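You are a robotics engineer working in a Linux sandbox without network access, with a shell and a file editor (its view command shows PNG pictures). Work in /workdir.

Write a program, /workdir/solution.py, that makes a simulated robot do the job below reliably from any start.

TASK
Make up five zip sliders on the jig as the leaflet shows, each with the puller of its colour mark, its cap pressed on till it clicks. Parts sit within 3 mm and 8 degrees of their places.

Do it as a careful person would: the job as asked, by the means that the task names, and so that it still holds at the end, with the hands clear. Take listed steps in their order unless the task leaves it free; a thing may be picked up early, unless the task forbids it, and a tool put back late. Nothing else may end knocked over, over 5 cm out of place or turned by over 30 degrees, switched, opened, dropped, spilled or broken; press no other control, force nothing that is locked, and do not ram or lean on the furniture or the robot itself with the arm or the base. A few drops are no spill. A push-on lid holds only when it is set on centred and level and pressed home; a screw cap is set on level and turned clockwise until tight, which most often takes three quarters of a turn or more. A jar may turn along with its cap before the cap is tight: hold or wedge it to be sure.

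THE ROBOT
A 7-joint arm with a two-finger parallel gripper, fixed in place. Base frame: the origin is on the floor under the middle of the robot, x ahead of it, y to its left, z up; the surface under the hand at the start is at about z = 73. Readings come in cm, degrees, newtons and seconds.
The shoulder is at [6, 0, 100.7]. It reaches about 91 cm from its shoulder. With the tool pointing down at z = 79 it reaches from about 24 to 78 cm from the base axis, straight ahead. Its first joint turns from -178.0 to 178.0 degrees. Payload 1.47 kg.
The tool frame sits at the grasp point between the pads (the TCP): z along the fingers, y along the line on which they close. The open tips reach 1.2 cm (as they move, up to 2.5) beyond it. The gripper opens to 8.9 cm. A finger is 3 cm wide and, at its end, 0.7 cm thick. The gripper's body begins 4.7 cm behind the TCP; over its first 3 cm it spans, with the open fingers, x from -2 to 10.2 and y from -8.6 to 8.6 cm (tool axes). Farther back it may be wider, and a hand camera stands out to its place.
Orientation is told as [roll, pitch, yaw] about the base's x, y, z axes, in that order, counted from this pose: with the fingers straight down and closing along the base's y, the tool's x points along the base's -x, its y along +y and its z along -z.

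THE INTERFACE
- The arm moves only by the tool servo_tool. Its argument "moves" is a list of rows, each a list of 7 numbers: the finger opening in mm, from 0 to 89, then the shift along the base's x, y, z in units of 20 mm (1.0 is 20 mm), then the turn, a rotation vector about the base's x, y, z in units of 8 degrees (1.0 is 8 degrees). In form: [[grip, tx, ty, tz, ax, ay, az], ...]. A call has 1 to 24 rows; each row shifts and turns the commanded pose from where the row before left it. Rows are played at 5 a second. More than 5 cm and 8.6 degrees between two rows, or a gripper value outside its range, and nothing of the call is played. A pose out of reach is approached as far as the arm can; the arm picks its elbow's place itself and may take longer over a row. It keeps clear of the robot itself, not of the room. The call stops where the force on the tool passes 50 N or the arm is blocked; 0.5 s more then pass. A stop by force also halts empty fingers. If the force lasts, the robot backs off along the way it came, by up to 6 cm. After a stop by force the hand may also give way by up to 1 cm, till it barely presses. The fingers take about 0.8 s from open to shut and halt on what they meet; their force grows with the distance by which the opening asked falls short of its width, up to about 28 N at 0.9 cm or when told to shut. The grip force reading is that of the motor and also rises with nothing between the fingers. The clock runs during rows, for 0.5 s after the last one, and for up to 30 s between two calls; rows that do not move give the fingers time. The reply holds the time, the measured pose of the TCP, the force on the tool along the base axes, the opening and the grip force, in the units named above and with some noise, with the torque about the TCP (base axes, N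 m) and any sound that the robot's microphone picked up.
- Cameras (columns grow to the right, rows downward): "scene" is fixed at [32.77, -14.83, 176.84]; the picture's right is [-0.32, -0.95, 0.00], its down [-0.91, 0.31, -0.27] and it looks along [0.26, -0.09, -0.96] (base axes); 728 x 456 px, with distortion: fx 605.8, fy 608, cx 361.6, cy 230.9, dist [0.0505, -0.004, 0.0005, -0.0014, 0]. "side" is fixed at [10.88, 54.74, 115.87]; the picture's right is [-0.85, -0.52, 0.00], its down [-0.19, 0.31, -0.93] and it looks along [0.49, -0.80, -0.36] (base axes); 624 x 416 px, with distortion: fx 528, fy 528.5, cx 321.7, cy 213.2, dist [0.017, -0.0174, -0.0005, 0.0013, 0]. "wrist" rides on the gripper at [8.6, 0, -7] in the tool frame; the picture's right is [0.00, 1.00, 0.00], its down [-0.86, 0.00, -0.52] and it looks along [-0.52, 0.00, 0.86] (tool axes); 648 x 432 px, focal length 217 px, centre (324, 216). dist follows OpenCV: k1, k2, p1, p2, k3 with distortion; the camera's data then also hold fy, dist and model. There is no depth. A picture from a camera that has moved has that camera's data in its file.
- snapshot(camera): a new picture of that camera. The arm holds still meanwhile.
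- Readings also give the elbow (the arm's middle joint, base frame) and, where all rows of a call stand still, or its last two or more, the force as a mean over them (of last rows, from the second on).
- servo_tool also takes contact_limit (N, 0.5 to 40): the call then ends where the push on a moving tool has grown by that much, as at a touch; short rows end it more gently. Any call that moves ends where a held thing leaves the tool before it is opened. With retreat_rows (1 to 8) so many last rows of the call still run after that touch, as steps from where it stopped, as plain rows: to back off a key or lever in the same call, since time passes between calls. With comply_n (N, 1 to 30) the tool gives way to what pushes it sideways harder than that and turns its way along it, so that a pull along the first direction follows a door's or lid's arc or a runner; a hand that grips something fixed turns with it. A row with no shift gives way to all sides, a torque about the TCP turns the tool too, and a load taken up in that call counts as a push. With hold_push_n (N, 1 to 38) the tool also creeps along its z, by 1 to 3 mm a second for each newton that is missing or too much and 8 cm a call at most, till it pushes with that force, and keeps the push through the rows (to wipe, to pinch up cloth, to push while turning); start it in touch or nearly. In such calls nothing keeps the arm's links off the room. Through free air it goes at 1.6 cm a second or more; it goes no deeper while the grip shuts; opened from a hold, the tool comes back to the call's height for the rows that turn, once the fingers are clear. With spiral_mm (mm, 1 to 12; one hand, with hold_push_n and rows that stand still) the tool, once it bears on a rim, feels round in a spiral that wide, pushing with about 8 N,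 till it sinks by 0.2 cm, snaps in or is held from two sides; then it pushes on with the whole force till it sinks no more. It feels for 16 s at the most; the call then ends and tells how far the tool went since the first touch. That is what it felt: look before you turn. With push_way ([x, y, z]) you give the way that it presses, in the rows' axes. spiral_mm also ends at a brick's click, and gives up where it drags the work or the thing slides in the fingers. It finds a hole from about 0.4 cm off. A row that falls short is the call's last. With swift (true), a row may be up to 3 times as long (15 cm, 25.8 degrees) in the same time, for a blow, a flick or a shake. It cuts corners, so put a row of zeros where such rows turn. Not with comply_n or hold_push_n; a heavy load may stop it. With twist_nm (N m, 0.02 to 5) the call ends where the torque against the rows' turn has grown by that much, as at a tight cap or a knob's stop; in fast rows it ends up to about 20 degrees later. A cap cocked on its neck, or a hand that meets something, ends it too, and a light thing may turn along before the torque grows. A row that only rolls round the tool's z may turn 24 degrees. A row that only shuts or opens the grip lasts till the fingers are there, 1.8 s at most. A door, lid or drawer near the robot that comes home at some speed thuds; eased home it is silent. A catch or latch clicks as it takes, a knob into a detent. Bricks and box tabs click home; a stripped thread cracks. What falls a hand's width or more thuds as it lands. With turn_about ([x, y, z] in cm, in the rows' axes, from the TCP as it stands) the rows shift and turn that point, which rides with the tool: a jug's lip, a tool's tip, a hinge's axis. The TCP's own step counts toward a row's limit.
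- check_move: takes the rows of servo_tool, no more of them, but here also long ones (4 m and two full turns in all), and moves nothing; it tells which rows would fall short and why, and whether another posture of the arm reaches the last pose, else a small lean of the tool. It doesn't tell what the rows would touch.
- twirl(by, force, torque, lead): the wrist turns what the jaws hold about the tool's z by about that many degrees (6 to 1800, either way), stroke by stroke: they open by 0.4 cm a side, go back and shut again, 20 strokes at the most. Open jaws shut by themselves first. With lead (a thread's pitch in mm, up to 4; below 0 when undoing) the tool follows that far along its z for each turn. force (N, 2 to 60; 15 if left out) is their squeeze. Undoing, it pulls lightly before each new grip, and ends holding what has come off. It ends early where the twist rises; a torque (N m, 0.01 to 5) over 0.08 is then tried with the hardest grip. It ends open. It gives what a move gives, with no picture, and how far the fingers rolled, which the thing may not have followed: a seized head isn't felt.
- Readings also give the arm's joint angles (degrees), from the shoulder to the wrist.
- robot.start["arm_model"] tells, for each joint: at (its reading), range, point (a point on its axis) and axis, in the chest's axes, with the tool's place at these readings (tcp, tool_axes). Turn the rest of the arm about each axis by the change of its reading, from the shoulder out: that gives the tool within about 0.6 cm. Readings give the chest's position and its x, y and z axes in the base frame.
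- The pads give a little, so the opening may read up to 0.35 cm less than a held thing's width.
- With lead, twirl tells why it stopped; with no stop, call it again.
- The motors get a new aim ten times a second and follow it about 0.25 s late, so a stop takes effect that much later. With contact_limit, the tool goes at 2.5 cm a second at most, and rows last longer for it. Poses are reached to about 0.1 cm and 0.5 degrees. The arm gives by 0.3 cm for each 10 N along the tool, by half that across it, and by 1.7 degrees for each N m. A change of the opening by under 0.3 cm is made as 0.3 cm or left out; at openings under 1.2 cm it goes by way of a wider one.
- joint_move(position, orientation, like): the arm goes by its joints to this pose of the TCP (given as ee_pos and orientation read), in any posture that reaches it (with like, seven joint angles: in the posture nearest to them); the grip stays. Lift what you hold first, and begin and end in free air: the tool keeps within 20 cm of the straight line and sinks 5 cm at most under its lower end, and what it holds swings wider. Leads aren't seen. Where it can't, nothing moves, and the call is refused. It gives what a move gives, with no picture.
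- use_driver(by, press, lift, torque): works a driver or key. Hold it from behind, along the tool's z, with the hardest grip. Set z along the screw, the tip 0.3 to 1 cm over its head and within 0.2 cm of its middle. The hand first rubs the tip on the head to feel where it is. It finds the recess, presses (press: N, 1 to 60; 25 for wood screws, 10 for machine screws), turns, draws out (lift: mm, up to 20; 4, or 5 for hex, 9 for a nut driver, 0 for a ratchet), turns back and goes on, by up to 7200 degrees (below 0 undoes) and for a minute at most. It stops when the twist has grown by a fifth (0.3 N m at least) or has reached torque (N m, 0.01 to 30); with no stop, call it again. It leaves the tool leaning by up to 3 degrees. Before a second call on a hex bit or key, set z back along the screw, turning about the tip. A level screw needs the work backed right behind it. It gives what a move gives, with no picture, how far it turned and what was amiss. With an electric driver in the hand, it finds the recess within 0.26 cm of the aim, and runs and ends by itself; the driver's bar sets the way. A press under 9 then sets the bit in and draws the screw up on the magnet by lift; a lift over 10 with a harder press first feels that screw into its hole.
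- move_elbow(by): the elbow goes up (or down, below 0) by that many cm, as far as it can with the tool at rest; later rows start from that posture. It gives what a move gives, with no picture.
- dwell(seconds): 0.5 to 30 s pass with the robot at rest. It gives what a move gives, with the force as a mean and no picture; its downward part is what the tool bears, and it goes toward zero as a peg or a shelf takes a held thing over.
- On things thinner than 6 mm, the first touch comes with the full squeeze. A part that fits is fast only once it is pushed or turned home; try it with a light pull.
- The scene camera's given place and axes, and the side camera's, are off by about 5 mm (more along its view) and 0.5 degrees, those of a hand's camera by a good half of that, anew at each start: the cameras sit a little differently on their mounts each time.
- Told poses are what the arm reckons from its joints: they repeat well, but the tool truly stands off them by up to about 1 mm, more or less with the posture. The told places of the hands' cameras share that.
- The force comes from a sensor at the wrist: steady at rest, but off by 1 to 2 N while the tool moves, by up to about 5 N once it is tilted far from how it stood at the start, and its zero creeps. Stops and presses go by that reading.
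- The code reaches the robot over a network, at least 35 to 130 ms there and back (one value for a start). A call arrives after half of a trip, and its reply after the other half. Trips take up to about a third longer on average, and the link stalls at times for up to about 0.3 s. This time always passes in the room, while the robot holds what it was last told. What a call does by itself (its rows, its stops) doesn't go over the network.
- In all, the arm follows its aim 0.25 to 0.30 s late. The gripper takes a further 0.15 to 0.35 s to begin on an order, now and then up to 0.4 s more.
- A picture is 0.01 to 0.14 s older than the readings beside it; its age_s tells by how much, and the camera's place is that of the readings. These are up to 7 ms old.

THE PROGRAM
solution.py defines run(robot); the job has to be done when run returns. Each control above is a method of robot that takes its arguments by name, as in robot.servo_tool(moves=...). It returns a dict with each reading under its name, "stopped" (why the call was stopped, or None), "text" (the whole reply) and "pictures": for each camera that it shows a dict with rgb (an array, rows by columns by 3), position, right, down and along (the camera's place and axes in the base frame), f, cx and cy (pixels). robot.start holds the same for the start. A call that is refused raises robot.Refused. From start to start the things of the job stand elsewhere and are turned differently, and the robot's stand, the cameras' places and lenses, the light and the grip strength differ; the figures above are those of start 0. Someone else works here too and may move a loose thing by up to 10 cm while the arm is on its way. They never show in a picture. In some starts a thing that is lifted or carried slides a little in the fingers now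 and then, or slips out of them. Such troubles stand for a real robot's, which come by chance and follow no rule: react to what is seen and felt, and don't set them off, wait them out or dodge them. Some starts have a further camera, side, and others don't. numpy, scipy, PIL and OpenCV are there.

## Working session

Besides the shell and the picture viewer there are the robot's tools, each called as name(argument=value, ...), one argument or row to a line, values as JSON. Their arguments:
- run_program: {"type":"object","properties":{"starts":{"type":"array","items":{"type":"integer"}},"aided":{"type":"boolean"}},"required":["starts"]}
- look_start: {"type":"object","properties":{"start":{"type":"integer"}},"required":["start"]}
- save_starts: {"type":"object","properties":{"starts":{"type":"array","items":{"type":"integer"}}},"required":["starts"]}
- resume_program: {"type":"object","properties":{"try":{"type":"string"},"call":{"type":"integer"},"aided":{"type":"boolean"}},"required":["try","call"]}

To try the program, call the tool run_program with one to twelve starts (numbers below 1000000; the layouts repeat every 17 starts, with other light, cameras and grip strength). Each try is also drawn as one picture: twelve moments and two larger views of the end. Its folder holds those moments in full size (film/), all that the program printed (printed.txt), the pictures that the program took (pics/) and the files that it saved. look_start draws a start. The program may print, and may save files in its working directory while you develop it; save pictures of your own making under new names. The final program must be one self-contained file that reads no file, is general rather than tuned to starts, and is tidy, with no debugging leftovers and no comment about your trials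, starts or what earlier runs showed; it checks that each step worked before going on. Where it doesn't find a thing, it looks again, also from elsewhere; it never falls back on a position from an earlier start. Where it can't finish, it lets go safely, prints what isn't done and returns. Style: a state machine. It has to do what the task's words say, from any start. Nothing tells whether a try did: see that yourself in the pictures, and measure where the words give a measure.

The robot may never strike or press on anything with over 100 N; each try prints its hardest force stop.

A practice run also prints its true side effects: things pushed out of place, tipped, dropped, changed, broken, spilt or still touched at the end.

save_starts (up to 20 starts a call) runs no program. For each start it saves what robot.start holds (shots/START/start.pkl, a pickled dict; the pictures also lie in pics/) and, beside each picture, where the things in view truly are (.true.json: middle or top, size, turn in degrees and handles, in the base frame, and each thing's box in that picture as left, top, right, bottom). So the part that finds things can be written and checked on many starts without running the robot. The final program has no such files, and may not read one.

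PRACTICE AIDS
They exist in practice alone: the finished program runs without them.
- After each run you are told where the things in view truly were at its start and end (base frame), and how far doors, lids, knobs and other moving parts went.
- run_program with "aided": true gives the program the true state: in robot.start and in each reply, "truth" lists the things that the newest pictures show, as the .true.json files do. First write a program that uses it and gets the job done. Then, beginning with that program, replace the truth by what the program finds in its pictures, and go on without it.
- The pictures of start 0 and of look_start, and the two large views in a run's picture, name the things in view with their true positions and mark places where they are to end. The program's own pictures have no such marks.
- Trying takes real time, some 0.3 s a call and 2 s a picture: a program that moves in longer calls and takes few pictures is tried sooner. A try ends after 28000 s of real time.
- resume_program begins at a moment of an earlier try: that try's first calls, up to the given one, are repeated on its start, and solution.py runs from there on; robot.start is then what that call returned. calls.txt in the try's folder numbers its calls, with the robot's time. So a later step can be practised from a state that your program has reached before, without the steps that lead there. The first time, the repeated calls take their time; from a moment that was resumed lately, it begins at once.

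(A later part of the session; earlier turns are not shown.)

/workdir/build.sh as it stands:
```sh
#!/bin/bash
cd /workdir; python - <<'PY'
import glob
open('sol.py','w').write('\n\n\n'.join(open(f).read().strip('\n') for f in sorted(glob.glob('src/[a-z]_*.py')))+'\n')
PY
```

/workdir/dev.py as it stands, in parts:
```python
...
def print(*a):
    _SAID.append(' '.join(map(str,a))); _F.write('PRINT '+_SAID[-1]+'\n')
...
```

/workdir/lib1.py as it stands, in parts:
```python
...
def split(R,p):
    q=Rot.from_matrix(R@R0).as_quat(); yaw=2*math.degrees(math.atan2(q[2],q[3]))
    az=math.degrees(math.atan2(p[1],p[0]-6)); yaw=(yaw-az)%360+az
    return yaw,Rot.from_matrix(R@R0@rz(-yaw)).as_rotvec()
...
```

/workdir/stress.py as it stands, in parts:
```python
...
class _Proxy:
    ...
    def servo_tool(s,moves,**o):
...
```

run_program(
  starts=[102,103,104,105,106,107,108,109,110,111,112,113],
)

```text
start 102: the program ran to its end; ended at 966 s after 664 calls; force stops 0; side effects: none; picture: runs/021_start102/film.png
truly, at the start (base frame, cm): zip slider middle [65.1, 3.3, 74.8], turned -85.0 degrees; red enamel puller middle [52.7, -48.9, 74.8], turned -87.0 degrees; zip slider middle [48.0, 15.5, 74.6], turned -29.0 degrees; yellow enamel puller middle [63.7, -43.5, 74.8], turned -91.0 degrees; zip slider middle [69.7, 14.7, 74.8], turned 62.0 degrees; green enamel puller middle [52.7, -54.9, 74.8], turned -88.0 degrees; zip slider middle [49.6, -27.2, 74.8], turned 101.0 degrees; blue enamel puller middle [52.7, -43.0, 74.8], turned -90.0 degrees; zip slider middle [57.7, 12.1, 74.8], turned 120.0 degrees; orange enamel puller middle [63.7, -50.4, 74.8], turned -88.0 degrees; slider cap middle [72.4, -8.2, 74.3], turned -156.0 degrees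; slider cap middle [69.6, 0.1, 74.3], turned -112.0 degrees; slider cap middle [57.3, 0.0, 74.3], turned 38.0 degrees; slider cap middle [74.3, -22.0, 73.4], turned 64.0 degrees; slider cap middle [49.9, -6.9, 74.3], turned 97.0 degrees; slider jig middle [59.3, -22.5, 74.8], turned -90.0 degrees
truly, at the end (base frame, cm): zip slider middle [59.1, -22.6, 75.6], turned -89.0 degrees; red enamel puller middle [61.4, -11.3, 75.9], turned -90.0 degrees; zip slider middle [59.1, -33.8, 75.6], turned -89.0 degrees; yellow enamel puller middle [61.6, -16.8, 75.9], turned -89.0 degrees; zip slider middle [59.1, -28.2, 75.6], turned -90.0 degrees; green enamel puller middle [61.6, -22.5, 75.9], turned -90.0 degrees; zip slider middle [59.1, -17.0, 75.6], turned -90.0 degrees; blue enamel puller middle [61.5, -28.0, 75.9], turned -90.0 degrees; zip slider middle [59.1, -11.3, 75.6], turned -90.0 degrees; orange enamel puller middle [61.6, -33.7, 75.9], turned -90.0 degrees; slider cap middle [59.2, -22.6, 76.6], turned -90.0 degrees; slider cap middle [59.2, -33.8, 76.6], turned -90.0 degrees; slider cap middle [59.2, -17.0, 76.6], turned 90.0 degrees; slider cap middle [59.2, -28.2, 76.6], turned -90.0 degrees; slider cap middle [59.2, -11.3, 76.6], turned 90.0 degrees; slider jig middle [59.4, -22.5, 74.8], turned -90.0 degrees
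SET_DOWN: the slider slipped out of the fingers
LAY_ON: the puller slipped out of the fingers
PICK_UP: the puller slipped out of the fingers
SET_DOWN: the puller slipped out of the fingers
PICK_UP: the fingers did not shut on the cap
All five zip sliders are made up.

start 103: the program ran to its end; ended at 825 s after 572 calls; force stops 0; side effects: none; picture: runs/021_start103/film.png
truly, at the start (base frame, cm): zip slider middle [62.3, 34.1, 74.8], turned -44.0 degrees; red enamel puller middle [57.7, -23.9, 74.8], turned -87.0 degrees; zip slider middle [65.2, 40.7, 74.5], turned -176.0 degrees; yellow enamel puller middle [68.7, -18.5, 74.8], turned -91.0 degrees; zip slider middle [51.4, 9.4, 74.6], turned -108.0 degrees; green enamel puller middle [57.7, -29.9, 74.8], turned -88.0 degrees; zip slider middle [56.3, 24.3, 74.8], turned -66.0 degrees; blue enamel puller middle [57.7, -18.0, 74.8], turned -90.0 degrees; zip slider middle [54.2, 37.2, 74.8], turned 72.0 degrees; orange enamel puller middle [68.7, -25.4, 74.8], turned -88.0 degrees; slider cap middle [67.5, 19.8, 74.3], turned -24.0 degrees; slider cap middle [71.4, 39.7, 74.3], turned 144.0 degrees; slider cap middle [55.0, 30.5, 74.3], turned 135.0 degrees; slider cap middle [77.1, 19.4, 74.3], turned 172.0 degrees; slider cap middle [70.5, 26.1, 74.3], turned -37.0 degrees; slider jig middle [64.3, 2.5, 74.8], turned -90.0 degrees
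truly, at the end (base frame, cm): zip slider middle [64.1, -3.1, 75.6], turned -90.0 degrees; red enamel puller middle [66.6, 13.8, 75.9], turned -90.0 degrees; zip slider middle [64.2, -8.7, 75.6], turned -90.0 degrees; yellow enamel puller middle [66.6, 8.1, 75.9], turned -90.0 degrees; zip slider middle [64.2, 8.2, 75.6], turned -90.0 degrees; green enamel puller middle [66.6, 2.5, 75.9], turned -90.0 degrees; zip slider middle [64.2, 2.6, 75.6], turned -90.0 degrees; blue enamel puller middle [66.6, -3.1, 75.9], turned -90.0 degrees; zip slider middle [64.2, 13.8, 75.6], turned -90.0 degrees; orange enamel puller middle [66.6, -8.8, 75.9], turned -89.0 degrees; slider cap middle [64.3, 13.8, 76.6], turned -90.0 degrees; slider cap middle [64.3, -8.7, 76.6], turned 90.0 degrees; slider cap middle [64.2, -3.1, 76.6], turned 89.0 degrees; slider cap middle [64.3, 2.6, 76.6], turned -90.0 degrees; slider cap middle [64.3, 8.2, 76.6], turned -90.0 degrees; slider jig middle [64.5, 2.5, 74.8], turned -90.0 degrees
Not done: the cap on station 4 did not click

start 104: the program ran to its end; ended at 980 s after 647 calls; force stops 0; side effects: none; picture: runs/021_start104/film.png
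truly, at the start (base frame, cm): zip slider middle [70.4, 12.1, 74.8], turned 39.0 degrees; red enamel puller middle [52.7, -38.9, 74.8], turned -87.0 degrees; zip slider middle [59.6, 18.5, 74.8], turned 99.0 degrees; yellow enamel puller middle [63.7, -33.5, 74.8], turned -91.0 degrees; zip slider middle [69.2, 20.2, 74.8], turned -68.0 degrees; green enamel puller middle [52.7, -44.9, 74.8], turned -88.0 degrees; zip slider middle [46.5, -13.9, 74.6], turned 41.0 degrees; blue enamel puller middle [52.7, -33.0, 74.8], turned -90.0 degrees; zip slider middle [62.9, 11.9, 74.8], turned 13.0 degrees; orange enamel puller middle [63.7, -40.4, 74.8], turned -88.0 degrees; slider cap middle [71.7, -0.9, 74.3], turned 134.0 degrees; slider cap middle [45.9, 24.3, 73.5], turned -163.0 degrees; slider cap middle [52.5, 20.6, 74.3], turned -90.0 degrees; slider cap middle [73.6, 6.8, 74.1], turned 122.0 degrees; slider cap middle [53.6, 14.0, 74.3], turned 8.0 degrees; slider jig middle [59.3, -12.5, 74.8], turned -90.0 degrees
truly, at the end (base frame, cm): zip slider middle [59.1, -18.1, 75.6], turned -90.0 degrees; red enamel puller middle [61.5, -1.2, 75.9], turned -91.0 degrees; zip slider middle [59.1, -1.3, 75.6], turned -90.0 degrees; yellow enamel puller middle [61.6, -6.9, 75.9], turned -90.0 degrees; zip slider middle [59.1, -23.7, 75.6], turned -90.0 degrees; green enamel puller middle [61.6, -12.5, 75.9], turned -91.0 degrees; zip slider middle [59.1, -12.5, 75.6], turned -91.0 degrees; blue enamel puller middle [61.6, -18.1, 75.9], turned -90.0 degrees; zip slider middle [59.1, -6.9, 75.6], turned -90.0 degrees; orange enamel puller middle [61.5, -23.8, 75.9], turned -91.0 degrees; slider cap middle [59.2, -1.3, 76.6], turned -90.0 degrees; slider cap middle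 [59.2, -23.7, 76.6], turned 89.0 degrees; slider cap middle [59.2, -18.1, 76.6], turned -91.0 degrees; slider cap middle [59.2, -12.5, 76.6], turned 89.0 degrees; slider cap middle [59.2, -6.9, 76.6], turned -91.0 degrees; slider jig middle [59.4, -12.5, 74.8], turned -90.0 degrees
REGRIP: the slider slipped out of the fingers
SET_DOWN: the cap slipped out of the fingers
REGRIP: the cap slipped out of the fingers
All five zip sliders are made up.

start 105: the program ran to its end; ended at 923 s after 637 calls; force stops 0; side effects: none; picture: runs/021_start105/film.png
truly, at the start (base frame, cm): zip slider middle [47.3, 31.4, 74.4], turned 34.0 degrees; red enamel puller middle [52.7, -33.9, 74.8], turned -87.0 degrees; zip slider middle [55.3, 31.6, 74.3], turned -167.0 degrees; yellow enamel puller middle [63.7, -28.5, 74.8], turned -91.0 degrees; zip slider middle [71.4, 25.4, 74.8], turned -46.0 degrees; green enamel puller middle [52.7, -39.9, 74.8], turned -88.0 degrees; zip slider middle [47.0, -13.1, 74.8], turned 131.0 degrees; blue enamel puller middle [52.7, -28.0, 74.8], turned -90.0 degrees; zip slider middle [46.1, 9.9, 74.5], turned -106.0 degrees; orange enamel puller middle [63.7, -35.4, 74.8], turned -88.0 degrees; slider cap middle [75.1, 4.1, 73.4], turned 153.0 degrees; slider cap middle [57.0, 26.8, 74.3], turned 175.0 degrees; slider cap middle [58.3, 9.7, 74.3], turned -161.0 degrees; slider cap middle [70.8, -12.4, 74.3], turned -21.0 degrees; slider cap middle [53.6, 12.1, 74.3], turned 13.0 degrees; slider jig middle [59.3, -7.5, 74.8], turned -90.0 degrees
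truly, at the end (base frame, cm): zip slider middle [59.1, -18.7, 75.6], turned -91.0 degrees; red enamel puller middle [61.6, 3.8, 75.9], turned -90.0 degrees; zip slider middle [59.1, -7.5, 75.6], turned -91.0 degrees; yellow enamel puller middle [61.6, -1.9, 75.9], turned -90.0 degrees; zip slider middle [59.1, -13.1, 75.6], turned -90.0 degrees; green enamel puller middle [61.5, -7.3, 75.9], turned -91.0 degrees; zip slider middle [59.1, -1.9, 75.6], turned -90.0 degrees; blue enamel puller middle [61.6, -13.1, 75.9], turned -90.0 degrees; zip slider middle [59.1, 3.8, 75.6], turned -90.0 degrees; orange enamel puller middle [61.5, -18.7, 75.9], turned -90.0 degrees; slider cap middle [59.2, -13.1, 76.6], turned -91.0 degrees; slider cap middle [59.2, -18.7, 76.6], turned 89.0 degrees; slider cap middle [59.2, -1.9, 76.6], turned -91.0 degrees; slider cap middle [59.2, 3.8, 76.6], turned -91.0 degrees; slider cap middle [59.2, -7.5, 76.6], turned -90.0 degrees; slider jig middle [59.4, -7.5, 74.8], turned -90.0 degrees
All five zip sliders are made up.

start 106: the program ran to its end; ended at 772 s after 531 calls; force stops 0; side effects: none; picture: runs/021_start106/film.png
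truly, at the start (base frame, cm): zip slider middle [46.0, 6.8, 74.4], turned 166.0 degrees; red enamel puller middle [52.7, -38.9, 74.8], turned -87.0 degrees; zip slider middle [63.6, 22.5, 74.8], turned 5.0 degrees; yellow enamel puller middle [63.7, -33.5, 74.8], turned -91.0 degrees; zip slider middle [56.0, 6.7, 74.8], turned 13.0 degrees; green enamel puller middle [52.7, -44.9, 74.8], turned -88.0 degrees; zip slider middle [45.5, -17.4, 74.3], turned -94.0 degrees; blue enamel puller middle [52.7, -33.0, 74.8], turned -90.0 degrees; zip slider middle [61.5, 13.5, 74.8], turned 43.0 degrees; orange enamel puller middle [63.7, -40.4, 74.8], turned -88.0 degrees; slider cap middle [68.0, 6.3, 74.3], turned 115.0 degrees; slider cap middle [53.9, 26.4, 73.4], turned 156.0 degrees; slider cap middle [69.8, 23.0, 74.3], turned -93.0 degrees; slider cap middle [72.5, -1.2, 74.3], turned -165.0 degrees; slider cap middle [71.1, 16.0, 74.3], turned -146.0 degrees; slider jig middle [59.3, -12.5, 74.8], turned -90.0 degrees
truly, at the end (base frame, cm): zip slider middle [59.1, -1.3, 75.6], turned -90.0 degrees; red enamel puller middle [61.5, -1.2, 75.9], turned -91.0 degrees; zip slider middle [59.1, -23.8, 75.6], turned -90.0 degrees; yellow enamel puller middle [61.5, -6.9, 75.9], turned -90.0 degrees; zip slider middle [59.1, -7.0, 75.6], turned -90.0 degrees; green enamel puller middle [61.5, -12.5, 75.9], turned -89.0 degrees; zip slider middle [59.1, -12.5, 75.6], turned -90.0 degrees; blue enamel puller middle [61.5, -18.1, 75.9], turned -90.0 degrees; zip slider middle [59.1, -18.2, 75.6], turned -90.0 degrees; orange enamel puller middle [61.5, -23.8, 75.9], turned -90.0 degrees; slider cap middle [59.2, -7.0, 76.6], turned 90.0 degrees; slider cap middle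 [59.2, -23.8, 76.6], turned 90.0 degrees; slider cap middle [59.2, -18.2, 76.6], turned -90.0 degrees; slider cap middle [59.2, -1.3, 76.6], turned -90.0 degrees; slider cap middle [59.2, -12.5, 76.6], turned -90.0 degrees; slider jig middle [59.4, -12.5, 74.8], turned -90.0 degrees
All five zip sliders are made up.

start 107: the program ran to its end; ended at 878 s after 610 calls; force stops 0; side effects: none; picture: runs/021_start107/film.png
truly, at the start (base frame, cm): zip slider middle [60.5, 23.4, 74.8], turned -173.0 degrees; red enamel puller middle [52.7, -38.9, 74.8], turned -87.0 degrees; zip slider middle [50.4, 24.7, 74.8], turned -43.0 degrees; yellow enamel puller middle [63.7, -33.5, 74.8], turned -91.0 degrees; zip slider middle [70.7, 21.4, 74.8], turned 74.0 degrees; green enamel puller middle [52.7, -44.9, 74.8], turned -88.0 degrees; zip slider middle [50.2, -21.3, 74.8], turned 5.0 degrees; blue enamel puller middle [52.7, -33.0, 74.8], turned -90.0 degrees; zip slider middle [49.3, -7.0, 74.8], turned -68.0 degrees; orange enamel puller middle [63.7, -40.4, 74.8], turned -88.0 degrees; slider cap middle [74.5, -13.5, 73.4], turned 175.0 degrees; slider cap middle [49.4, 14.2, 74.3], turned -135.0 degrees; slider cap middle [66.5, 24.8, 74.3], turned -145.0 degrees; slider cap middle [68.9, -15.8, 74.3], turned 73.0 degrees; slider cap middle [55.8, 22.5, 74.3], turned 8.0 degrees; slider jig middle [59.3, -12.5, 74.8], turned -90.0 degrees
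truly, at the end (base frame, cm): zip slider middle [59.1, -1.4, 75.6], turned -89.0 degrees; red enamel puller middle [61.5, -1.3, 75.9], turned -90.0 degrees; zip slider middle [59.1, -23.7, 75.6], turned -89.0 degrees; yellow enamel puller middle [61.4, -6.9, 75.9], turned -90.0 degrees; zip slider middle [59.1, -12.5, 75.6], turned -90.0 degrees; green enamel puller middle [61.5, -12.6, 75.9], turned -91.0 degrees; zip slider middle [59.1, -18.2, 75.6], turned -90.0 degrees; blue enamel puller middle [61.6, -18.1, 75.9], turned -91.0 degrees; zip slider middle [59.1, -6.9, 75.6], turned -90.0 degrees; orange enamel puller middle [61.6, -23.7, 75.9], turned -90.0 degrees; slider cap middle [59.2, -12.5, 76.6], turned 90.0 degrees; slider cap middle [59.2, -6.9, 76.6], turned -90.0 degrees; slider cap middle [59.2, -23.7, 76.6], turned -91.0 degrees; slider cap middle [59.2, -1.4, 76.6], turned 89.0 degrees; slider cap middle [59.2, -18.2, 76.6], turned -91.0 degrees; slider jig middle [59.4, -12.5, 74.8], turned -90.0 degrees
SET_DOWN: the slider slipped out of the fingers
LAY_ON: the puller slipped out of the fingers
All five zip sliders are made up.

start 108: the program ran to its end; ended at 758 s after 531 calls; force stops 0; side effects: none; picture: runs/021_start108/film.png
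truly, at the start (base frame, cm): zip slider middle [60.8, 17.5, 74.8], turned -88.0 degrees; red enamel puller middle [52.7, -38.9, 74.8], turned -87.0 degrees; zip slider middle [46.1, -3.6, 74.4], turned -20.0 degrees; yellow enamel puller middle [63.7, -33.5, 74.8], turned -91.0 degrees; zip slider middle [47.2, 17.5, 74.8], turned 174.0 degrees; green enamel puller middle [52.7, -44.9, 74.8], turned -88.0 degrees; zip slider middle [74.0, 10.2, 74.4], turned 167.0 degrees; blue enamel puller middle [52.7, -33.0, 74.8], turned -90.0 degrees; zip slider middle [47.5, 2.0, 74.8], turned -20.0 degrees; orange enamel puller middle [63.7, -40.4, 74.8], turned -88.0 degrees; slider cap middle [68.6, -23.6, 74.3], turned 25.0 degrees; slider cap middle [71.3, 18.1, 74.3], turned 147.0 degrees; slider cap middle [60.8, 13.7, 74.3], turned 151.0 degrees; slider cap middle [72.6, -22.5, 74.3], turned 21.0 degrees; slider cap middle [67.0, 22.2, 74.3], turned 80.0 degrees; slider jig middle [59.3, -12.5, 74.8], turned -90.0 degrees
truly, at the end (base frame, cm): zip slider middle [59.1, -23.8, 75.6], turned -90.0 degrees; red enamel puller middle [61.5, -1.3, 75.9], turned -90.0 degrees; zip slider middle [59.1, -12.5, 75.6], turned -90.0 degrees; yellow enamel puller middle [61.5, -6.9, 75.9], turned -90.0 degrees; zip slider middle [59.1, -1.3, 75.6], turned -90.0 degrees; green enamel puller middle [61.6, -12.4, 75.9], turned -91.0 degrees; zip slider middle [59.1, -18.1, 75.6], turned -90.0 degrees; blue enamel puller middle [61.6, -18.1, 75.9], turned -90.0 degrees; zip slider middle [59.1, -6.9, 75.6], turned -90.0 degrees; orange enamel puller middle [61.5, -23.7, 75.9], turned -89.0 degrees; slider cap middle [59.2, -1.3, 76.6], turned 89.0 degrees; slider cap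 middle [59.2, -18.1, 76.6], turned 89.0 degrees; slider cap middle [59.2, -6.9, 76.6], turned 90.0 degrees; slider cap middle [59.2, -12.5, 76.6], turned 90.0 degrees; slider cap middle [59.2, -23.8, 76.6], turned 89.0 degrees; slider jig middle [59.4, -12.5, 74.8], turned -90.0 degrees
All five zip sliders are made up.

start 109: the program ran to its end; ended at 900 s after 645 calls; force stops 0; side effects: none; picture: runs/021_start109/film.png
truly, at the start (base frame, cm): zip slider middle [48.1, -30.1, 74.8], turned 158.0 degrees; red enamel puller middle [52.7, -48.9, 74.8], turned -87.0 degrees; zip slider middle [69.8, 13.4, 74.8], turned -64.0 degrees; yellow enamel puller middle [63.7, -43.5, 74.8], turned -91.0 degrees; zip slider middle [62.2, 5.0, 74.8], turned 40.0 degrees; green enamel puller middle [52.7, -54.9, 74.8], turned -88.0 degrees; zip slider middle [46.2, 8.7, 74.5], turned -175.0 degrees; blue enamel puller middle [52.7, -43.0, 74.8], turned -90.0 degrees; zip slider middle [49.7, 16.3, 73.9], turned -87.0 degrees; orange enamel puller middle [63.7, -50.4, 74.8], turned -88.0 degrees; slider cap middle [74.3, -12.1, 73.4], turned -101.0 degrees; slider cap middle [71.4, 7.1, 74.3], turned -11.0 degrees; slider cap middle [50.6, -20.3, 74.3], turned 18.0 degrees; slider cap middle [69.0, -24.1, 74.3], turned 118.0 degrees; slider cap middle [57.1, 6.3, 74.3], turned -97.0 degrees; slider jig middle [59.3, -22.5, 74.8], turned -90.0 degrees
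truly, at the end (base frame, cm): zip slider middle [59.1, -22.6, 75.6], turned -90.0 degrees; red enamel puller middle [61.5, -11.3, 75.9], turned -90.0 degrees; zip slider middle [59.1, -28.2, 75.6], turned -90.0 degrees; yellow enamel puller middle [61.6, -17.0, 75.9], turned -90.0 degrees; zip slider middle [59.1, -17.0, 75.6], turned -89.0 degrees; green enamel puller middle [61.6, -22.5, 75.9], turned -91.0 degrees; zip slider middle [59.1, -11.4, 75.6], turned -90.0 degrees; blue enamel puller middle [61.6, -28.0, 75.9], turned -90.0 degrees; zip slider middle [59.1, -33.8, 75.6], turned -90.0 degrees; orange enamel puller middle [61.5, -33.8, 75.9], turned -89.0 degrees; slider cap middle [59.2, -28.2, 76.6], turned 90.0 degrees; slider cap middle [59.2, -33.8, 76.6], turned -90.0 degrees; slider cap middle [59.2, -11.4, 76.6], turned 90.0 degrees; slider cap middle [59.2, -22.6, 76.6], turned 90.0 degrees; slider cap middle [59.2, -17.0, 76.6], turned -91.0 degrees; slider jig middle [59.4, -22.5, 74.8], turned -90.0 degrees
REGRIP: the slider slipped out of the fingers
REGRIP: the slider slipped out of the fingers
All five zip sliders are made up.

start 110: the program ran to its end; ended at 944 s after 639 calls; force stops 0; side effects: none; picture: runs/021_start110/film.png
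truly, at the start (base frame, cm): zip slider middle [46.1, -0.7, 74.4], turned -28.0 degrees; red enamel puller middle [52.7, -38.9, 74.8], turned -87.0 degrees; zip slider middle [48.0, -6.0, 74.8], turned -53.0 degrees; yellow enamel puller middle [63.7, -33.5, 74.8], turned -91.0 degrees; zip slider middle [57.6, 15.2, 74.8], turned 56.0 degrees; green enamel puller middle [52.7, -44.9, 74.8], turned -88.0 degrees; zip slider middle [65.0, 23.7, 74.8], turned -110.0 degrees; blue enamel puller middle [52.7, -33.0, 74.8], turned -90.0 degrees; zip slider middle [72.0, 21.3, 74.8], turned -75.0 degrees; orange enamel puller middle [63.7, -40.4, 74.8], turned -88.0 degrees; slider cap middle [75.1, -20.0, 73.4], turned 156.0 degrees; slider cap middle [47.1, 17.1, 74.3], turned 91.0 degrees; slider cap middle [73.6, 12.2, 74.0], turned 93.0 degrees; slider cap middle [69.7, -9.6, 74.3], turned -134.0 degrees; slider cap middle [56.9, 9.0, 74.3], turned -78.0 degrees; slider jig middle [59.3, -12.5, 74.8], turned -90.0 degrees
truly, at the end (base frame, cm): zip slider middle [59.1, -12.6, 75.6], turned -90.0 degrees; red enamel puller middle [61.6, -1.3, 75.9], turned -90.0 degrees; zip slider middle [59.1, -6.9, 75.6], turned -89.0 degrees; yellow enamel puller middle [61.5, -6.9, 75.9], turned -88.0 degrees; zip slider middle [59.1, -1.3, 75.6], turned -90.0 degrees; green enamel puller middle [61.6, -12.6, 75.9], turned -90.0 degrees; zip slider middle [59.1, -18.2, 75.6], turned -89.0 degrees; blue enamel puller middle [61.5, -18.1, 75.9], turned -90.0 degrees; zip slider middle [59.1, -23.7, 75.6], turned -91.0 degrees; orange enamel puller middle [61.5, -23.6, 75.9], turned -90.0 degrees; slider cap middle [59.2, -12.5, 76.6], turned 90.0 degrees; slider cap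 middle [59.2, -23.7, 76.6], turned 90.0 degrees; slider cap middle [59.2, -18.2, 76.6], turned 90.0 degrees; slider cap middle [59.2, -1.3, 76.6], turned -90.0 degrees; slider cap middle [59.2, -6.9, 76.6], turned -91.0 degrees; slider jig middle [59.4, -12.5, 74.8], turned -90.0 degrees
All five zip sliders are made up.

start 111: the program ran to its end; ended at 923 s after 633 calls; force stops 0; side effects: none; picture: runs/021_start111/film.png
truly, at the start (base frame, cm): zip slider middle [62.8, 26.2, 74.4], turned 69.0 degrees; red enamel puller middle [52.7, -38.9, 74.8], turned -87.0 degrees; zip slider middle [46.0, -4.0, 74.3], turned 10.0 degrees; yellow enamel puller middle [63.7, -33.5, 74.8], turned -91.0 degrees; zip slider middle [69.3, 12.4, 74.8], turned 162.0 degrees; green enamel puller middle [52.7, -44.9, 74.8], turned -88.0 degrees; zip slider middle [48.1, 10.0, 74.8], turned -36.0 degrees; blue enamel puller middle [52.7, -33.0, 74.8], turned -90.0 degrees; zip slider middle [49.6, 1.3, 74.8], turned 102.0 degrees; orange enamel puller middle [63.7, -40.4, 74.8], turned -88.0 degrees; slider cap middle [70.1, 2.4, 74.3], turned 64.0 degrees; slider cap middle [70.9, 22.8, 74.3], turned -34.0 degrees; slider cap middle [56.4, 24.4, 74.3], turned -73.0 degrees; slider cap middle [74.1, -17.0, 73.9], turned 124.0 degrees; slider cap middle [55.7, 18.4, 74.3], turned 158.0 degrees; slider jig middle [59.3, -12.5, 74.8], turned -90.0 degrees
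truly, at the end (base frame, cm): zip slider middle [59.2, -18.2, 75.6], turned -89.0 degrees; red enamel puller middle [61.6, -1.2, 75.9], turned -90.0 degrees; zip slider middle [59.2, -23.8, 75.6], turned -90.0 degrees; yellow enamel puller middle [61.5, -6.8, 75.9], turned -90.0 degrees; zip slider middle [59.2, -12.6, 75.6], turned -90.0 degrees; green enamel puller middle [61.6, -12.6, 75.9], turned -90.0 degrees; zip slider middle [59.2, -1.3, 75.6], turned -90.0 degrees; blue enamel puller middle [61.6, -18.2, 75.9], turned -89.0 degrees; zip slider middle [59.2, -7.0, 75.6], turned -90.0 degrees; orange enamel puller middle [61.6, -23.8, 75.9], turned -90.0 degrees; slider cap middle [59.3, -7.0, 76.6], turned 89.0 degrees; slider cap middle [59.3, -23.8, 76.6], turned -90.0 degrees; slider cap middle [59.3, -18.2, 76.6], turned -90.0 degrees; slider cap middle [59.3, -1.3, 76.6], turned -91.0 degrees; slider cap middle [59.3, -12.6, 76.7], turned 90.0 degrees; slider jig middle [59.4, -12.5, 74.8], turned -90.0 degrees
REGRIP: the slider slipped out of the fingers
PICK_UP: the puller slipped out of the fingers
SET_DOWN: the puller slipped out of the fingers
PICK_UP: the puller slipped out of the fingers
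Not done: the cap on station 3 did not click

start 112: the program ran to its end; ended at 893 s after 593 calls; force stops 0; side effects: none; picture: runs/021_start112/film.png
truly, at the start (base frame, cm): zip slider middle [51.3, 21.3, 74.8], turned 92.0 degrees; red enamel puller middle [52.7, -28.9, 74.8], turned -87.0 degrees; zip slider middle [61.1, 27.9, 74.8], turned 146.0 degrees; yellow enamel puller middle [63.7, -23.5, 74.8], turned -91.0 degrees; zip slider middle [47.3, 5.8, 74.8], turned -28.0 degrees; green enamel puller middle [52.7, -34.9, 74.8], turned -88.0 degrees; zip slider middle [46.1, -9.1, 74.4], turned 10.0 degrees; blue enamel puller middle [52.7, -23.0, 74.8], turned -90.0 degrees; zip slider middle [46.0, 23.3, 74.5], turned -133.0 degrees; orange enamel puller middle [63.7, -30.4, 74.8], turned -88.0 degrees; slider cap middle [72.5, 16.2, 74.3], turned -136.0 degrees; slider cap middle [48.7, 17.3, 74.3], turned 64.0 degrees; slider cap middle [61.9, 35.5, 74.1], turned -169.0 degrees; slider cap middle [72.1, 2.9, 74.3], turned -116.0 degrees; slider cap middle [50.6, 31.1, 74.3], turned -90.0 degrees; slider jig middle [59.3, -2.5, 74.8], turned -90.0 degrees
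truly, at the end (base frame, cm): zip slider middle [59.1, -8.1, 75.6], turned -90.0 degrees; red enamel puller middle [61.5, 8.8, 75.9], turned -90.0 degrees; zip slider middle [59.1, -13.7, 75.6], turned -89.0 degrees; yellow enamel puller middle [61.5, 3.1, 75.9], turned -89.0 degrees; zip slider middle [59.1, 3.1, 75.6], turned -89.0 degrees; green enamel puller middle [61.5, -2.4, 75.9], turned -90.0 degrees; zip slider middle [59.1, -2.5, 75.6], turned -90.0 degrees; blue enamel puller middle [61.6, -8.1, 75.9], turned -90.0 degrees; zip slider middle [59.1, 8.8, 75.6], turned -90.0 degrees; orange enamel puller middle [61.5, -13.7, 75.9], turned -90.0 degrees; slider cap middle [59.2, -2.5, 76.6], turned 90.0 degrees; slider cap middle [59.2, 3.1, 76.6], turned 89.0 degrees; slider cap middle [59.2, -13.7, 76.6], turned 90.0 degrees; slider cap middle [59.2, 8.8, 76.6], turned 89.0 degrees; slider cap middle [59.2, -8.1, 76.6], turned -90.0 degrees; slider jig middle [59.4, -2.5, 74.8], turned -90.0 degrees
REGRIP: the slider slipped out of the fingers
LAY_ON: the puller slipped out of the fingers
REGRIP: the cap slipped out of the fingers
SET_DOWN: the cap slipped out of the fingers
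All five zip sliders are made up.

start 113: the program ran to its end; ended at 836 s after 602 calls; force stops 0; side effects: none; picture: runs/021_start113/film.png
truly, at the start (base frame, cm): zip slider middle [70.9, 9.5, 74.8], turned 101.0 degrees; red enamel puller middle [52.7, -38.9, 74.8], turned -87.0 degrees; zip slider middle [74.1, 17.6, 74.3], turned -12.0 degrees; yellow enamel puller middle [63.7, -33.5, 74.8], turned -91.0 degrees; zip slider middle [45.9, 21.4, 74.4], turned -37.0 degrees; green enamel puller middle [52.7, -44.9, 74.8], turned -88.0 degrees; zip slider middle [46.4, -9.8, 74.6], turned 118.0 degrees; blue enamel puller middle [52.7, -33.0, 74.8], turned -90.0 degrees; zip slider middle [59.8, 12.2, 74.8], turned 172.0 degrees; orange enamel puller middle [63.7, -40.4, 74.8], turned -88.0 degrees; slider cap middle [72.2, -7.6, 74.3], turned -96.0 degrees; slider cap middle [61.6, 22.2, 74.3], turned -147.0 degrees; slider cap middle [53.3, 5.1, 74.3], turned 12.0 degrees; slider cap middle [71.0, -2.0, 74.3], turned -151.0 degrees; slider cap middle [67.1, 14.7, 74.3], turned -104.0 degrees; slider jig middle [59.3, -12.5, 74.8], turned -90.0 degrees
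truly, at the end (base frame, cm): zip slider middle [59.1, -18.2, 75.6], turned -89.0 degrees; red enamel puller middle [61.6, -1.2, 75.9], turned -90.0 degrees; zip slider middle [59.1, -23.8, 75.6], turned -91.0 degrees; yellow enamel puller middle [61.5, -7.0, 75.9], turned -89.0 degrees; zip slider middle [59.1, -1.3, 75.6], turned -90.0 degrees; green enamel puller middle [61.6, -12.5, 75.9], turned -91.0 degrees; zip slider middle [59.1, -7.0, 75.6], turned -88.0 degrees; blue enamel puller middle [61.6, -18.2, 75.9], turned -89.0 degrees; zip slider middle [59.1, -12.6, 75.6], turned -90.0 degrees; orange enamel puller middle [61.5, -23.7, 75.9], turned -89.0 degrees; slider cap middle [59.2, -12.6, 76.6], turned -90.0 degrees; slider cap middle [59.2, -23.8, 76.6], turned -90.0 degrees; slider cap middle [59.2, -1.3, 76.6], turned 89.0 degrees; slider cap middle [59.2, -7.0, 76.6], turned -91.0 degrees; slider cap middle [59.2, -18.2, 76.6], turned -91.0 degrees; slider jig middle [59.4, -12.5, 74.8], turned -90.0 degrees
All five zip sliders are made up.
```

```bash
cd /workdir && ls runs/021_start103 runs/021_start111; grep -n "hold_push" runs/021_start103/calls.txt | cut -c1-260; echo; grep -n "hold_push" runs/021_start111/calls.txt | cut -c1-260; head -5 runs/021_start103/calls.txt | cut -c1-300
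```

```text
runs/021_start103:
calls.txt
film
film.png
pics
printed.txt
solution.py

runs/021_start111:
calls.txt
film
film.png
pics
printed.txt
solution.py

1 3.2 s joint_move
2 5.2 s servo_tool
3 5.2 s snapshot
4 7.3 s servo_tool
5 7.4 s snapshot
```

View /workdir/runs/021_start111/film.png

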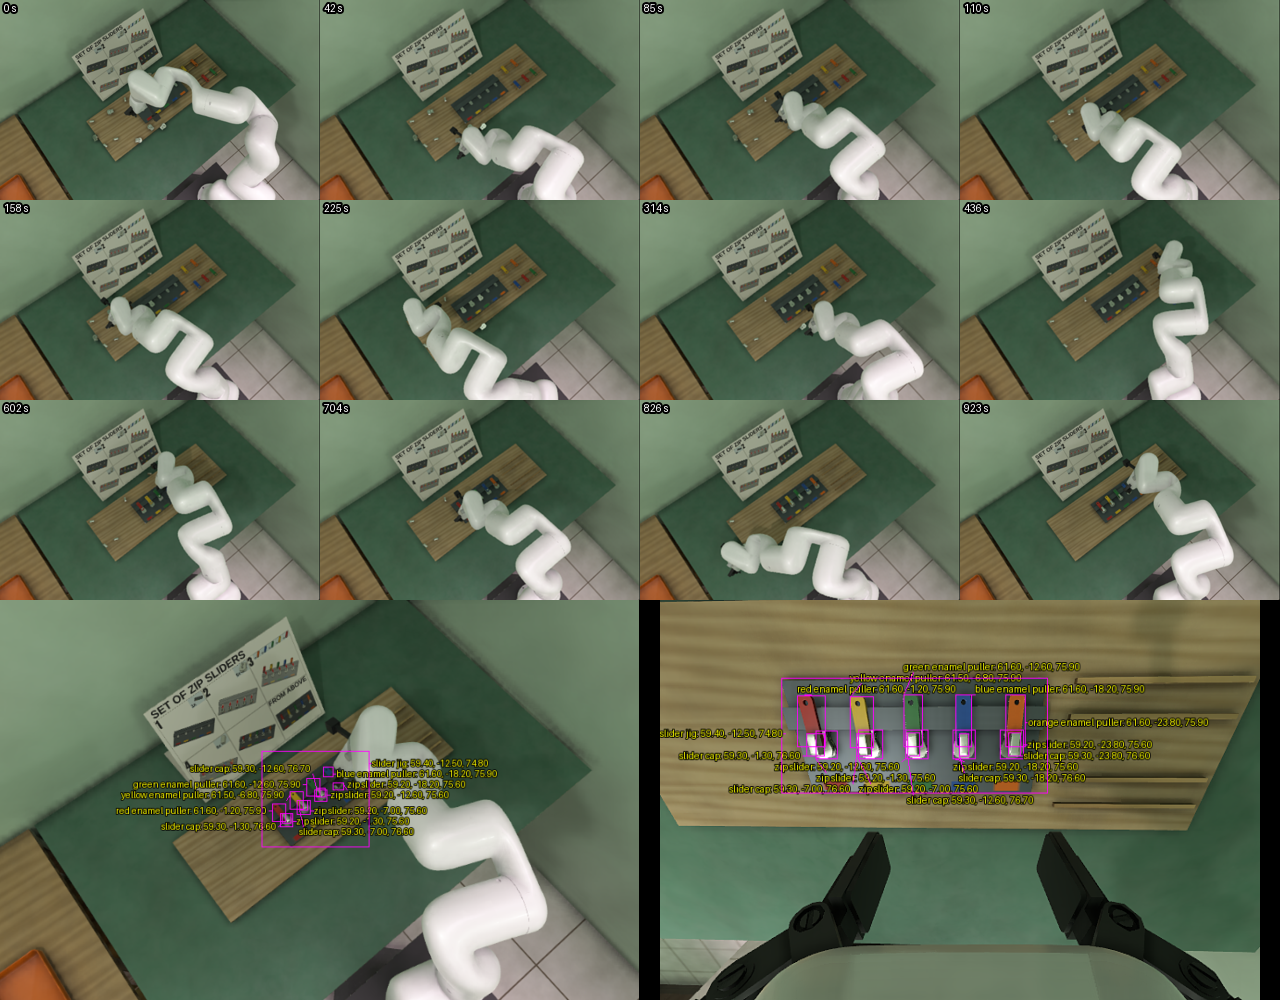

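```bash
cd /workdir && cat dev.py | head -120; cat mk.sh; ls runs/021_start111/pics | tail -60 | tr '\n' ' '; echo; awk '{d=$2-p; p=$2; printf "%s(%s %.1f) ", $1, substr($4,1,4), d} ' runs/021_start111/calls.txt | tail -c 3800
```

```text
# ======== development only
import pickle, time as _time, traceback
_LOG=[]
def _wrap():
    note=Hand.note; look=Hand.look; play=Hand.play
    def n(self,reply):
        self.reply=reply; self.t=reply['t']
        _F.write('   t %.1f p %s o %s F %s op %.2f %.1f %s %s J %s %s\n'%(reply['t'],reply['ee_pos'],reply['orientation'],reply['contact_force'],reply['opening'],reply['grip_force'],reply.get('heard') or '',(reply['stopped'] or '')[:110],[round(j) for j in reply['joint angles']],str(reply.get('out of reach, approached as far as the arm can',''))[:90]))
        return note(self,reply)
    def l(self):
        r=self.robot.snapshot(camera='wrist'); pic=r['pictures']['wrist']
        v=View(pic,self.frame,self.opening,self.mount); v.pic=pic; v.truth=r.get('truth')
        _LOG.append(dict(state=_J.state,pic={k:(cv2.imencode('.png',x)[1] if k=='rgb' else x) for k,x in pic.items()},hand=self.frame,opening=self.opening,mount=self.mount,truth=v.truth,bench=copy.deepcopy(_J.bench and vars(_J.bench)),number=_J.number,held=self.held and (self.held.kind,self.held.offset.copy()),part=_J.part and (_J.part.kind,_J.part.place.copy(),_J.part.number),marks=_J.marks))
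        _F.write('   LOOK %d\n'%(len(_LOG)-1)); _J.truth=v.truth
        return v
    Hand.note=n; Hand.look=l
    for st in State:
        def mk(st,f):
            def g(self):
                self.state=st.name; _F.write('%s t=%.0f n=%s part=%s\n'%(st.name,self.hand.t,self.number,self.part and (self.part.kind,self.part.place.round(2).tolist(),self.part.tries)))
                try: r=f(self)
                except Setback as e: _F.write('  SETBACK %s\n'%e); raise
                if st.name in('CALIBRATE','SURVEY'): _F.write('  STOCK %s\n'%[(p.kind,p.place.round(1).tolist(),len(p.areas),round(float(np.median(p.areas)),1)) for p in self.loose])
                if st.name=='LOCATE' and r is State.PICK_UP:
                    g_=self.grasp; fa,le=attitude(g_.frame); ft=self.part.fit
                    _F.write('  PLAN %s flat %s tilt %.0f match %.2f -> %s roll %s width %.1f open %.1f facing %.0f lean %.0f at %s\n'%(ft.kind,ft.flat,angle(ft.place[:3,2],UP),ft.match,self.after_pick_up.name,self.rolling,g_.grip.width,g_.opening,fa,np.linalg.norm(le),g_.frame[:3,3].round(2)))
                if st.name=='CHECK': _F.write('  SIT %d %s\n'%(self.number,{k:(*(p[:2,3]-SEAT[k][:2]).round(2).tolist(),round(heading(p[:3,0]),1)) for k,p in self.fitted.items()}))
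                _F.flush(); return r
            return g
        setattr(Job,st.name.lower(),mk(st,getattr(Job,st.name.lower())))
    def spy(cls,name,fmt):
        f=getattr(cls,name)
        def g(self,*a,**k):
            r=f(self,*a,**k); _F.write(('  %s %s\n'%(name,fmt(self,a,r))).replace('np.float64','')); return r
        setattr(cls,name,g)
    spy(Job,'examine',lambda s,a,r:'%s %.2f %s'%(a[0],r,s.fitted[a[0]][:2,3].round(2)))
    spy(Job,'touch_down',lambda s,a,r:'%.2f'%r)
    spy(Job,'identify',lambda s,a,r:(r,a[0].kind,a[0].place.round(2).tolist(),a[0].fit and (round(a[0].fit.match,2),round(a[0].fit.merit,1))))
    spy(Job,'track_jig',lambda s,a,r:(r,s.bench.jig[:3,3].round(2).tolist(),round(heading(s.bench.jig[:3,0]),2),round(match(JIG,s.bench.jig,[a[0].without(s.bench.assemblies())]),2)))
    spy(Hand,'take',lambda s,a,r:'%s offset %s'%(a[0],s.held.offset[:3,3].round(2)))
import builtins
_SAID=[]
def print(*a):
    _SAID.append(' '.join(map(str,a))); _F.write('PRINT '+_SAID[-1]+'\n')
def run(robot):
    Job.MOST_STEPS=400
    global _F,_J
    _F=open('log.txt','w'); _wrap(); _J=Job(robot); _J.state=''
    try: _J.run()
    except Exception: print(traceback.format_exc()[-900:])
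    finally:
        _F.close(); pickle.dump(_LOG,open('looks.pkl','wb'))
    builtins.print('t=%.0f pics=%d said=%d | '%(_J.hand.t,len(_LOG),len(_SAID))+' | '.join([x[:60] for x in _SAID[:-1] if 'slipped' not in x][:5])+' || '+_SAID[-1][-700:])
#!/bin/bash
cd /workdir; ./build.sh; cat sol.py dev.py > solution.py; python -m pyflakes sol.py 2>/dev/null; python -c "import sol"
471_wrist.json 471_wrist.png 491_wrist.json 491_wrist.png 493_wrist.json 493_wrist.png 495_wrist.json 495_wrist.png 508_wrist.json 508_wrist.png 530_wrist.json 530_wrist.png 534_wrist.json 534_wrist.png 536_wrist.json 536_wrist.png 540_wrist.json 540_wrist.png 552_wrist.json 552_wrist.png 567_wrist.json 567_wrist.png 569_wrist.json 569_wrist.png 571_wrist.json 571_wrist.png 573_wrist.json 573_wrist.png 585_wrist.json 585_wrist.png 613_wrist.json 613_wrist.png 615_wrist.json 615_wrist.png 618_wrist.json 618_wrist.png 620_wrist.json 620_wrist.png 630_wrist.json 630_wrist.png 644_wrist.json 644_wrist.png 649_wrist.json 649_wrist.png 651_wrist.json 651_wrist.png 653_wrist.json 653_wrist.png 663_wrist.json 663_wrist.png 677_wrist.json 677_wrist.png 679_wrist.json 679_wrist.png 682_wrist.json 682_wrist.png 684_wrist.json 684_wrist.png 686_wrist.json 686_wrist.png 
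 1.0) 363(serv 3.4) 364(serv 1.4) 365(serv 1.0) 366(serv 1.8) 367(serv 1.0) 368(snap 0.1) 369(serv 2.3) 370(snap 0.1) 371(serv 1.5) 372(snap 0.1) 373(serv 1.5) 374(snap 0.1) 375(serv 2.8) 376(serv 3.0) 377(serv 1.8) 378(serv 1.1) 379(serv 1.0) 380(serv 2.7) 381(serv 1.0) 382(serv 1.0) 383(serv 0.8) 384(snap 0.1) 385(serv 1.1) 386(serv 1.1) 387(serv 1.0) 388(serv 1.0) 389(serv 3.3) 390(serv 1.4) 391(serv 1.0) 392(serv 1.8) 393(serv 1.0) 394(snap 0.1) 395(serv 2.3) 396(snap 0.1) 397(serv 1.3) 398(snap 0.1) 399(serv 1.5) 400(snap 0.1) 401(serv 2.0) 402(serv 3.3) 403(serv 0.9) 404(serv 1.4) 405(serv 1.1) 406(serv 1.0) 407(serv 2.4) 408(serv 1.0) 409(serv 1.1) 410(serv 0.9) 411(snap 0.1) 412(serv 1.1) 413(serv 1.0) 414(serv 3.3) 415(serv 1.4) 416(serv 1.1) 417(serv 1.7) 418(serv 1.1) 419(snap 0.1) 420(serv 1.7) 421(snap 0.1) 422(serv 3.9) 423(snap 0.0) 424(serv 1.7) 425(snap 0.1) 426(serv 5.1) 427(serv 5.4) 428(serv 1.4) 429(serv 1.2) 430(serv 1.0) 431(serv 1.1) 432(serv 1.0) 433(serv 3.0) 434(serv 1.6) 435(serv 1.1) 436(serv 1.1) 437(serv 5.4) 438(serv 1.0) 439(serv 1.0) 440(serv 3.7) 441(serv 1.6) 442(serv 1.0) 443(serv 1.7) 444(snap 0.1) 445(serv 1.5) 446(snap 0.1) 447(serv 1.6) 448(snap 0.1) 449(serv 1.6) 450(serv 2.0) 451(serv 1.0) 452(serv 3.0) 453(serv 1.7) 454(serv 1.0) 455(serv 1.0) 456(serv 1.5) 457(serv 1.0) 458(serv 3.1) 459(serv 1.6) 460(snap 0.1) 461(serv 1.6) 462(serv 1.6) 463(serv 1.0) 464(serv 1.1) 465(serv 1.0) 466(serv 1.0) 467(serv 1.0) 468(serv 1.0) 469(serv 1.9) 470(serv 1.8) 471(serv 1.8) 472(serv 1.0) 473(serv 1.1) 474(serv 2.4) 475(serv 3.0) 476(serv 2.5) 477(serv 1.0) 478(serv 1.0) 479(serv 1.8) 480(serv 1.0) 481(snap 0.1) 482(serv 1.1) 483(serv 1.5) 484(serv 1.0) 485(snap 0.1) 486(serv 2.1) 487(snap 0.1) 488(serv 1.0) 489(serv 1.7) 490(serv 1.0) 491(snap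 0.1) 492(serv 1.6) 493(serv 2.0) 494(serv 1.0) 495(serv 3.1) 496(serv 1.6) 497(serv 1.0) 498(serv 1.1) 499(serv 1.8) 500(serv 1.0) 501(serv 3.1) 502(serv 1.7) 503(snap 0.1) 504(serv 1.4) 505(serv 1.4) 506(serv 1.1) 507(serv 1.0) 508(serv 1.0) 509(serv 1.1) 510(serv 2.6) 511(serv 3.1) 512(serv 2.0) 513(serv 1.0) 514(serv 1.0) 515(serv 1.8) 516(serv 1.0) 517(snap 0.1) 518(serv 2.3) 519(snap 0.1) 520(serv 2.4) 521(snap 0.1) 522(serv 1.7) 523(snap 0.0) 524(serv 2.0) 525(serv 1.1) 526(serv 1.0) 527(serv 3.0) 528(serv 1.5) 529(serv 1.0) 530(serv 1.1) 531(serv 2.8) 532(serv 1.0) 533(serv 3.2) 534(serv 1.6) 535(snap 0.2) 536(serv 1.5) 537(serv 1.7) 538(serv 1.0) 539(serv 1.0) 540(serv 1.1) 541(serv 1.0) 542(serv 2.3) 543(serv 3.1) 544(serv 1.9) 545(serv 1.1) 546(serv 1.0) 547(serv 1.6) 548(serv 1.0) 549(serv 3.0) 550(serv 3.0) 551(serv 1.0) 552(serv 1.1) 553(serv 1.0) 554(serv 1.0) 555(serv 3.1) 556(serv 3.0) 557(serv 1.1) 558(serv 1.0) 559(serv 1.1) 560(serv 1.2) 561(serv 1.0) 562(snap 0.1) 563(serv 2.9) 564(snap 0.1) 565(serv 2.3) 566(snap 0.1) 567(serv 1.7) 568(snap 0.1) 569(serv 4.2) 570(serv 3.0) 571(serv 1.6) 572(serv 1.1) 573(serv 1.0) 574(serv 3.2) 575(serv 1.1) 576(serv 3.3) 577(serv 1.4) 578(snap 0.1) 579(serv 1.5) 580(serv 1.4) 581(serv 1.0) 582(serv 1.1) 583(serv 1.0) 584(serv 1.1) 585(serv 2.5) 586(serv 3.0) 587(serv 1.9) 588(serv 1.1) 589(serv 1.0) 590(serv 1.7) 591(serv 1.1) 592(snap 0.0) 593(serv 1.2) 594(serv 3.0) 595(serv 1.0) 596(snap 0.1) 597(serv 2.5) 598(snap 0.1) 599(serv 1.6) 600(snap 0.1) 601(serv 2.2) 602(serv 3.0) 603(serv 1.4) 604(serv 1.0) 605(serv 1.3) 606(serv 3.5) 607(serv 1.1) 608(serv 2.7) 609(serv 1.9) 610(snap 0.0) 611(serv 1.5) 612(serv 1.4) 613(serv 1.1) 614(serv 1.0) 615(serv 1.0) 616(serv 1.0) 617(serv 2.9) 618(serv 3.0) 619(serv 2.0) 620(serv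 1.1) 621(serv 1.1) 622(serv 1.8) 623(serv 1.0) 624(snap 0.1) 625(serv 2.2) 626(snap 0.0) 627(serv 1.4) 628(snap 0.1) 629(serv 1.3) 630(snap 0.1) 631(serv 1.3) 632(snap 0.1) 633(serv 1.5) 
```

```bash
cd /workdir && cp sol.py sol_v1.py && cat > solution.py <<'EOF'
import numpy as np
def show(tag,r):
    print(tag,r['t'],r['ee_pos'],r['orientation'],r['contact_force'],r['moment'],r['opening'],r.get('heard'),r['stopped'])
def tr(robot):
    r=robot.snapshot(camera='wrist')
    for t in r.get('truth') or []:
        if abs(t.get('middle',[0,0,0])[1]+12.5)<2 or abs(t.get('middle',[0,0,0])[1]+6.9)<2: print('   ',{k:v for k,v in t.items() if k not in('box',)})
def run(robot):
    show('start',robot.start); print(robot.start['text'][:900]); tr(robot)
    for f in (8,15,25):
        r=robot.servo_tool(moves=[[0,0,0,0,0,0,0]]*12,hold_push_n=f); show('press %d'%f,r)
    tr(robot)
EOF
python - <<'EOF'
import cv2,glob
fs=sorted(glob.glob('/workdir/runs/021_start111/pics/*wrist.png'))
print([f.split('/')[-1][:3] for f in fs][-45:])
EOF
```

```text
['393', '403', '412', '414', '416', '418', '428', '439', '441', '443', '445', '456', '465', '467', '469', '471', '491', '493', '495', '508', '530', '534', '536', '540', '552', '567', '569', '571', '573', '585', '613', '615', '618', '620', '630', '644', '649', '651', '653', '663', '677', '679', '682', '684', '686']
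```

resume_program(
  try="021_start111",
  call=542,
  aided=true,
)

```text
start 111: the program ran to its end; ended at 798 s after 5 calls; force stops 0; side effects: zip cap is still touched; picture: runs/022_start111/film.png
truly, at the start (base frame, cm): zip slider middle [62.8, 26.2, 74.4], turned 69.0 degrees; red enamel puller middle [52.7, -38.9, 74.8], turned -87.0 degrees; zip slider middle [46.0, -4.0, 74.3], turned 10.0 degrees; yellow enamel puller middle [63.7, -33.5, 74.8], turned -91.0 degrees; zip slider middle [69.3, 12.4, 74.8], turned 162.0 degrees; green enamel puller middle [52.7, -44.9, 74.8], turned -88.0 degrees; zip slider middle [48.1, 10.0, 74.8], turned -36.0 degrees; blue enamel puller middle [52.7, -33.0, 74.8], turned -90.0 degrees; zip slider middle [49.6, 1.3, 74.8], turned 102.0 degrees; orange enamel puller middle [63.7, -40.4, 74.8], turned -88.0 degrees; slider cap middle [70.1, 2.4, 74.3], turned 64.0 degrees; slider cap middle [70.9, 22.8, 74.3], turned -34.0 degrees; slider cap middle [56.4, 24.4, 74.3], turned -73.0 degrees; slider cap middle [74.1, -17.0, 73.9], turned 124.0 degrees; slider cap middle [55.7, 18.4, 74.3], turned 158.0 degrees; slider jig middle [59.3, -12.5, 74.8], turned -90.0 degrees
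truly, at the end (base frame, cm): zip slider middle [59.1, -18.1, 75.6], turned -90.0 degrees; red enamel puller middle [61.6, -1.1, 75.9], turned -90.0 degrees; zip slider middle [59.1, -23.7, 75.6], turned -90.0 degrees; yellow enamel puller middle [61.4, -6.8, 75.9], turned -90.0 degrees; zip slider middle [59.1, -12.6, 75.6], turned -89.0 degrees; green enamel puller middle [61.5, -12.5, 75.9], turned -90.0 degrees; zip slider middle [59.1, -1.3, 75.6], turned -90.0 degrees; blue enamel puller middle [61.6, -18.1, 75.9], turned -90.0 degrees; zip slider middle [59.1, -6.9, 75.6], turned -90.0 degrees; orange enamel puller middle [61.5, -23.7, 75.9], turned -90.0 degrees; slider cap middle [59.2, -6.9, 76.6], turned 89.0 degrees; slider cap middle [70.9, 22.8, 74.3], turned -34.0 degrees; slider cap middle [56.4, 24.4, 74.3], turned -73.0 degrees; slider cap middle [59.2, -1.3, 76.6], turned -91.0 degrees; slider cap middle [59.2, -12.6, 76.5], turned 89.0 degrees; slider jig middle [59.4, -12.5, 74.8], turned -90.0 degrees
start 789.0 [59.19, -12.59, 79.05] [0.0, -0.4, 179.4] [0.0, 0.2, 0.8] [-0.01, 0.04, 0.03] 0.99 None stopped in row 9: the force on the tool changed by as much as was asked; the commanded pose now lies on the row's line, as far along as the tool got
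t: 789.0
ee_pos: [59.19, -12.59, 79.05]
orientation: [0.0, -0.4, 179.4]
contact_force: [0.0, 0.2, 0.8]
moment: [-0.01, 0.04, 0.03]
opening: 0.99
grip_force: 24.4
joint angles: [-5.5, 28.6, -8.5, 109.5, 5.9, 42.7, -16.7]
elbow: [24.41, -2.5, 123.9]
joints allow a turn about the tool's z of: [220.0, -200.0]
chest position: [0.02, -0.01, 100.7]
chest axes: [[1.0, 0.0, 0.0], [0.0, 1.0, 0.0], [0.0, 0.0, 1.0]]
stopped in row 9: the force on the tool changed by as much as was asked; the commanded pose now lies on the row's line, as far along as the tool got
press 8 792.2 [59.33, -12.61, 79.04] [-0.1, -0.2, 179.5] [-1.4, 1.2, 8.2] [0.02, 0.12, 0.04] 0.99 None None
press 15 795.2 [59.37, -12.61, 79.03] [-0.1, -0.3, 179.4] [-4.4, 1.9, 13.8] [0.07, 0.27, 0.02] 0.99 None None
press 25 798.2 [59.39, -12.62, 78.91] [-0.1, -0.3, 179.4] [-3.2, 2.3, 14.5] [0.02, 0.22, 0.01] 0.99 None None
```

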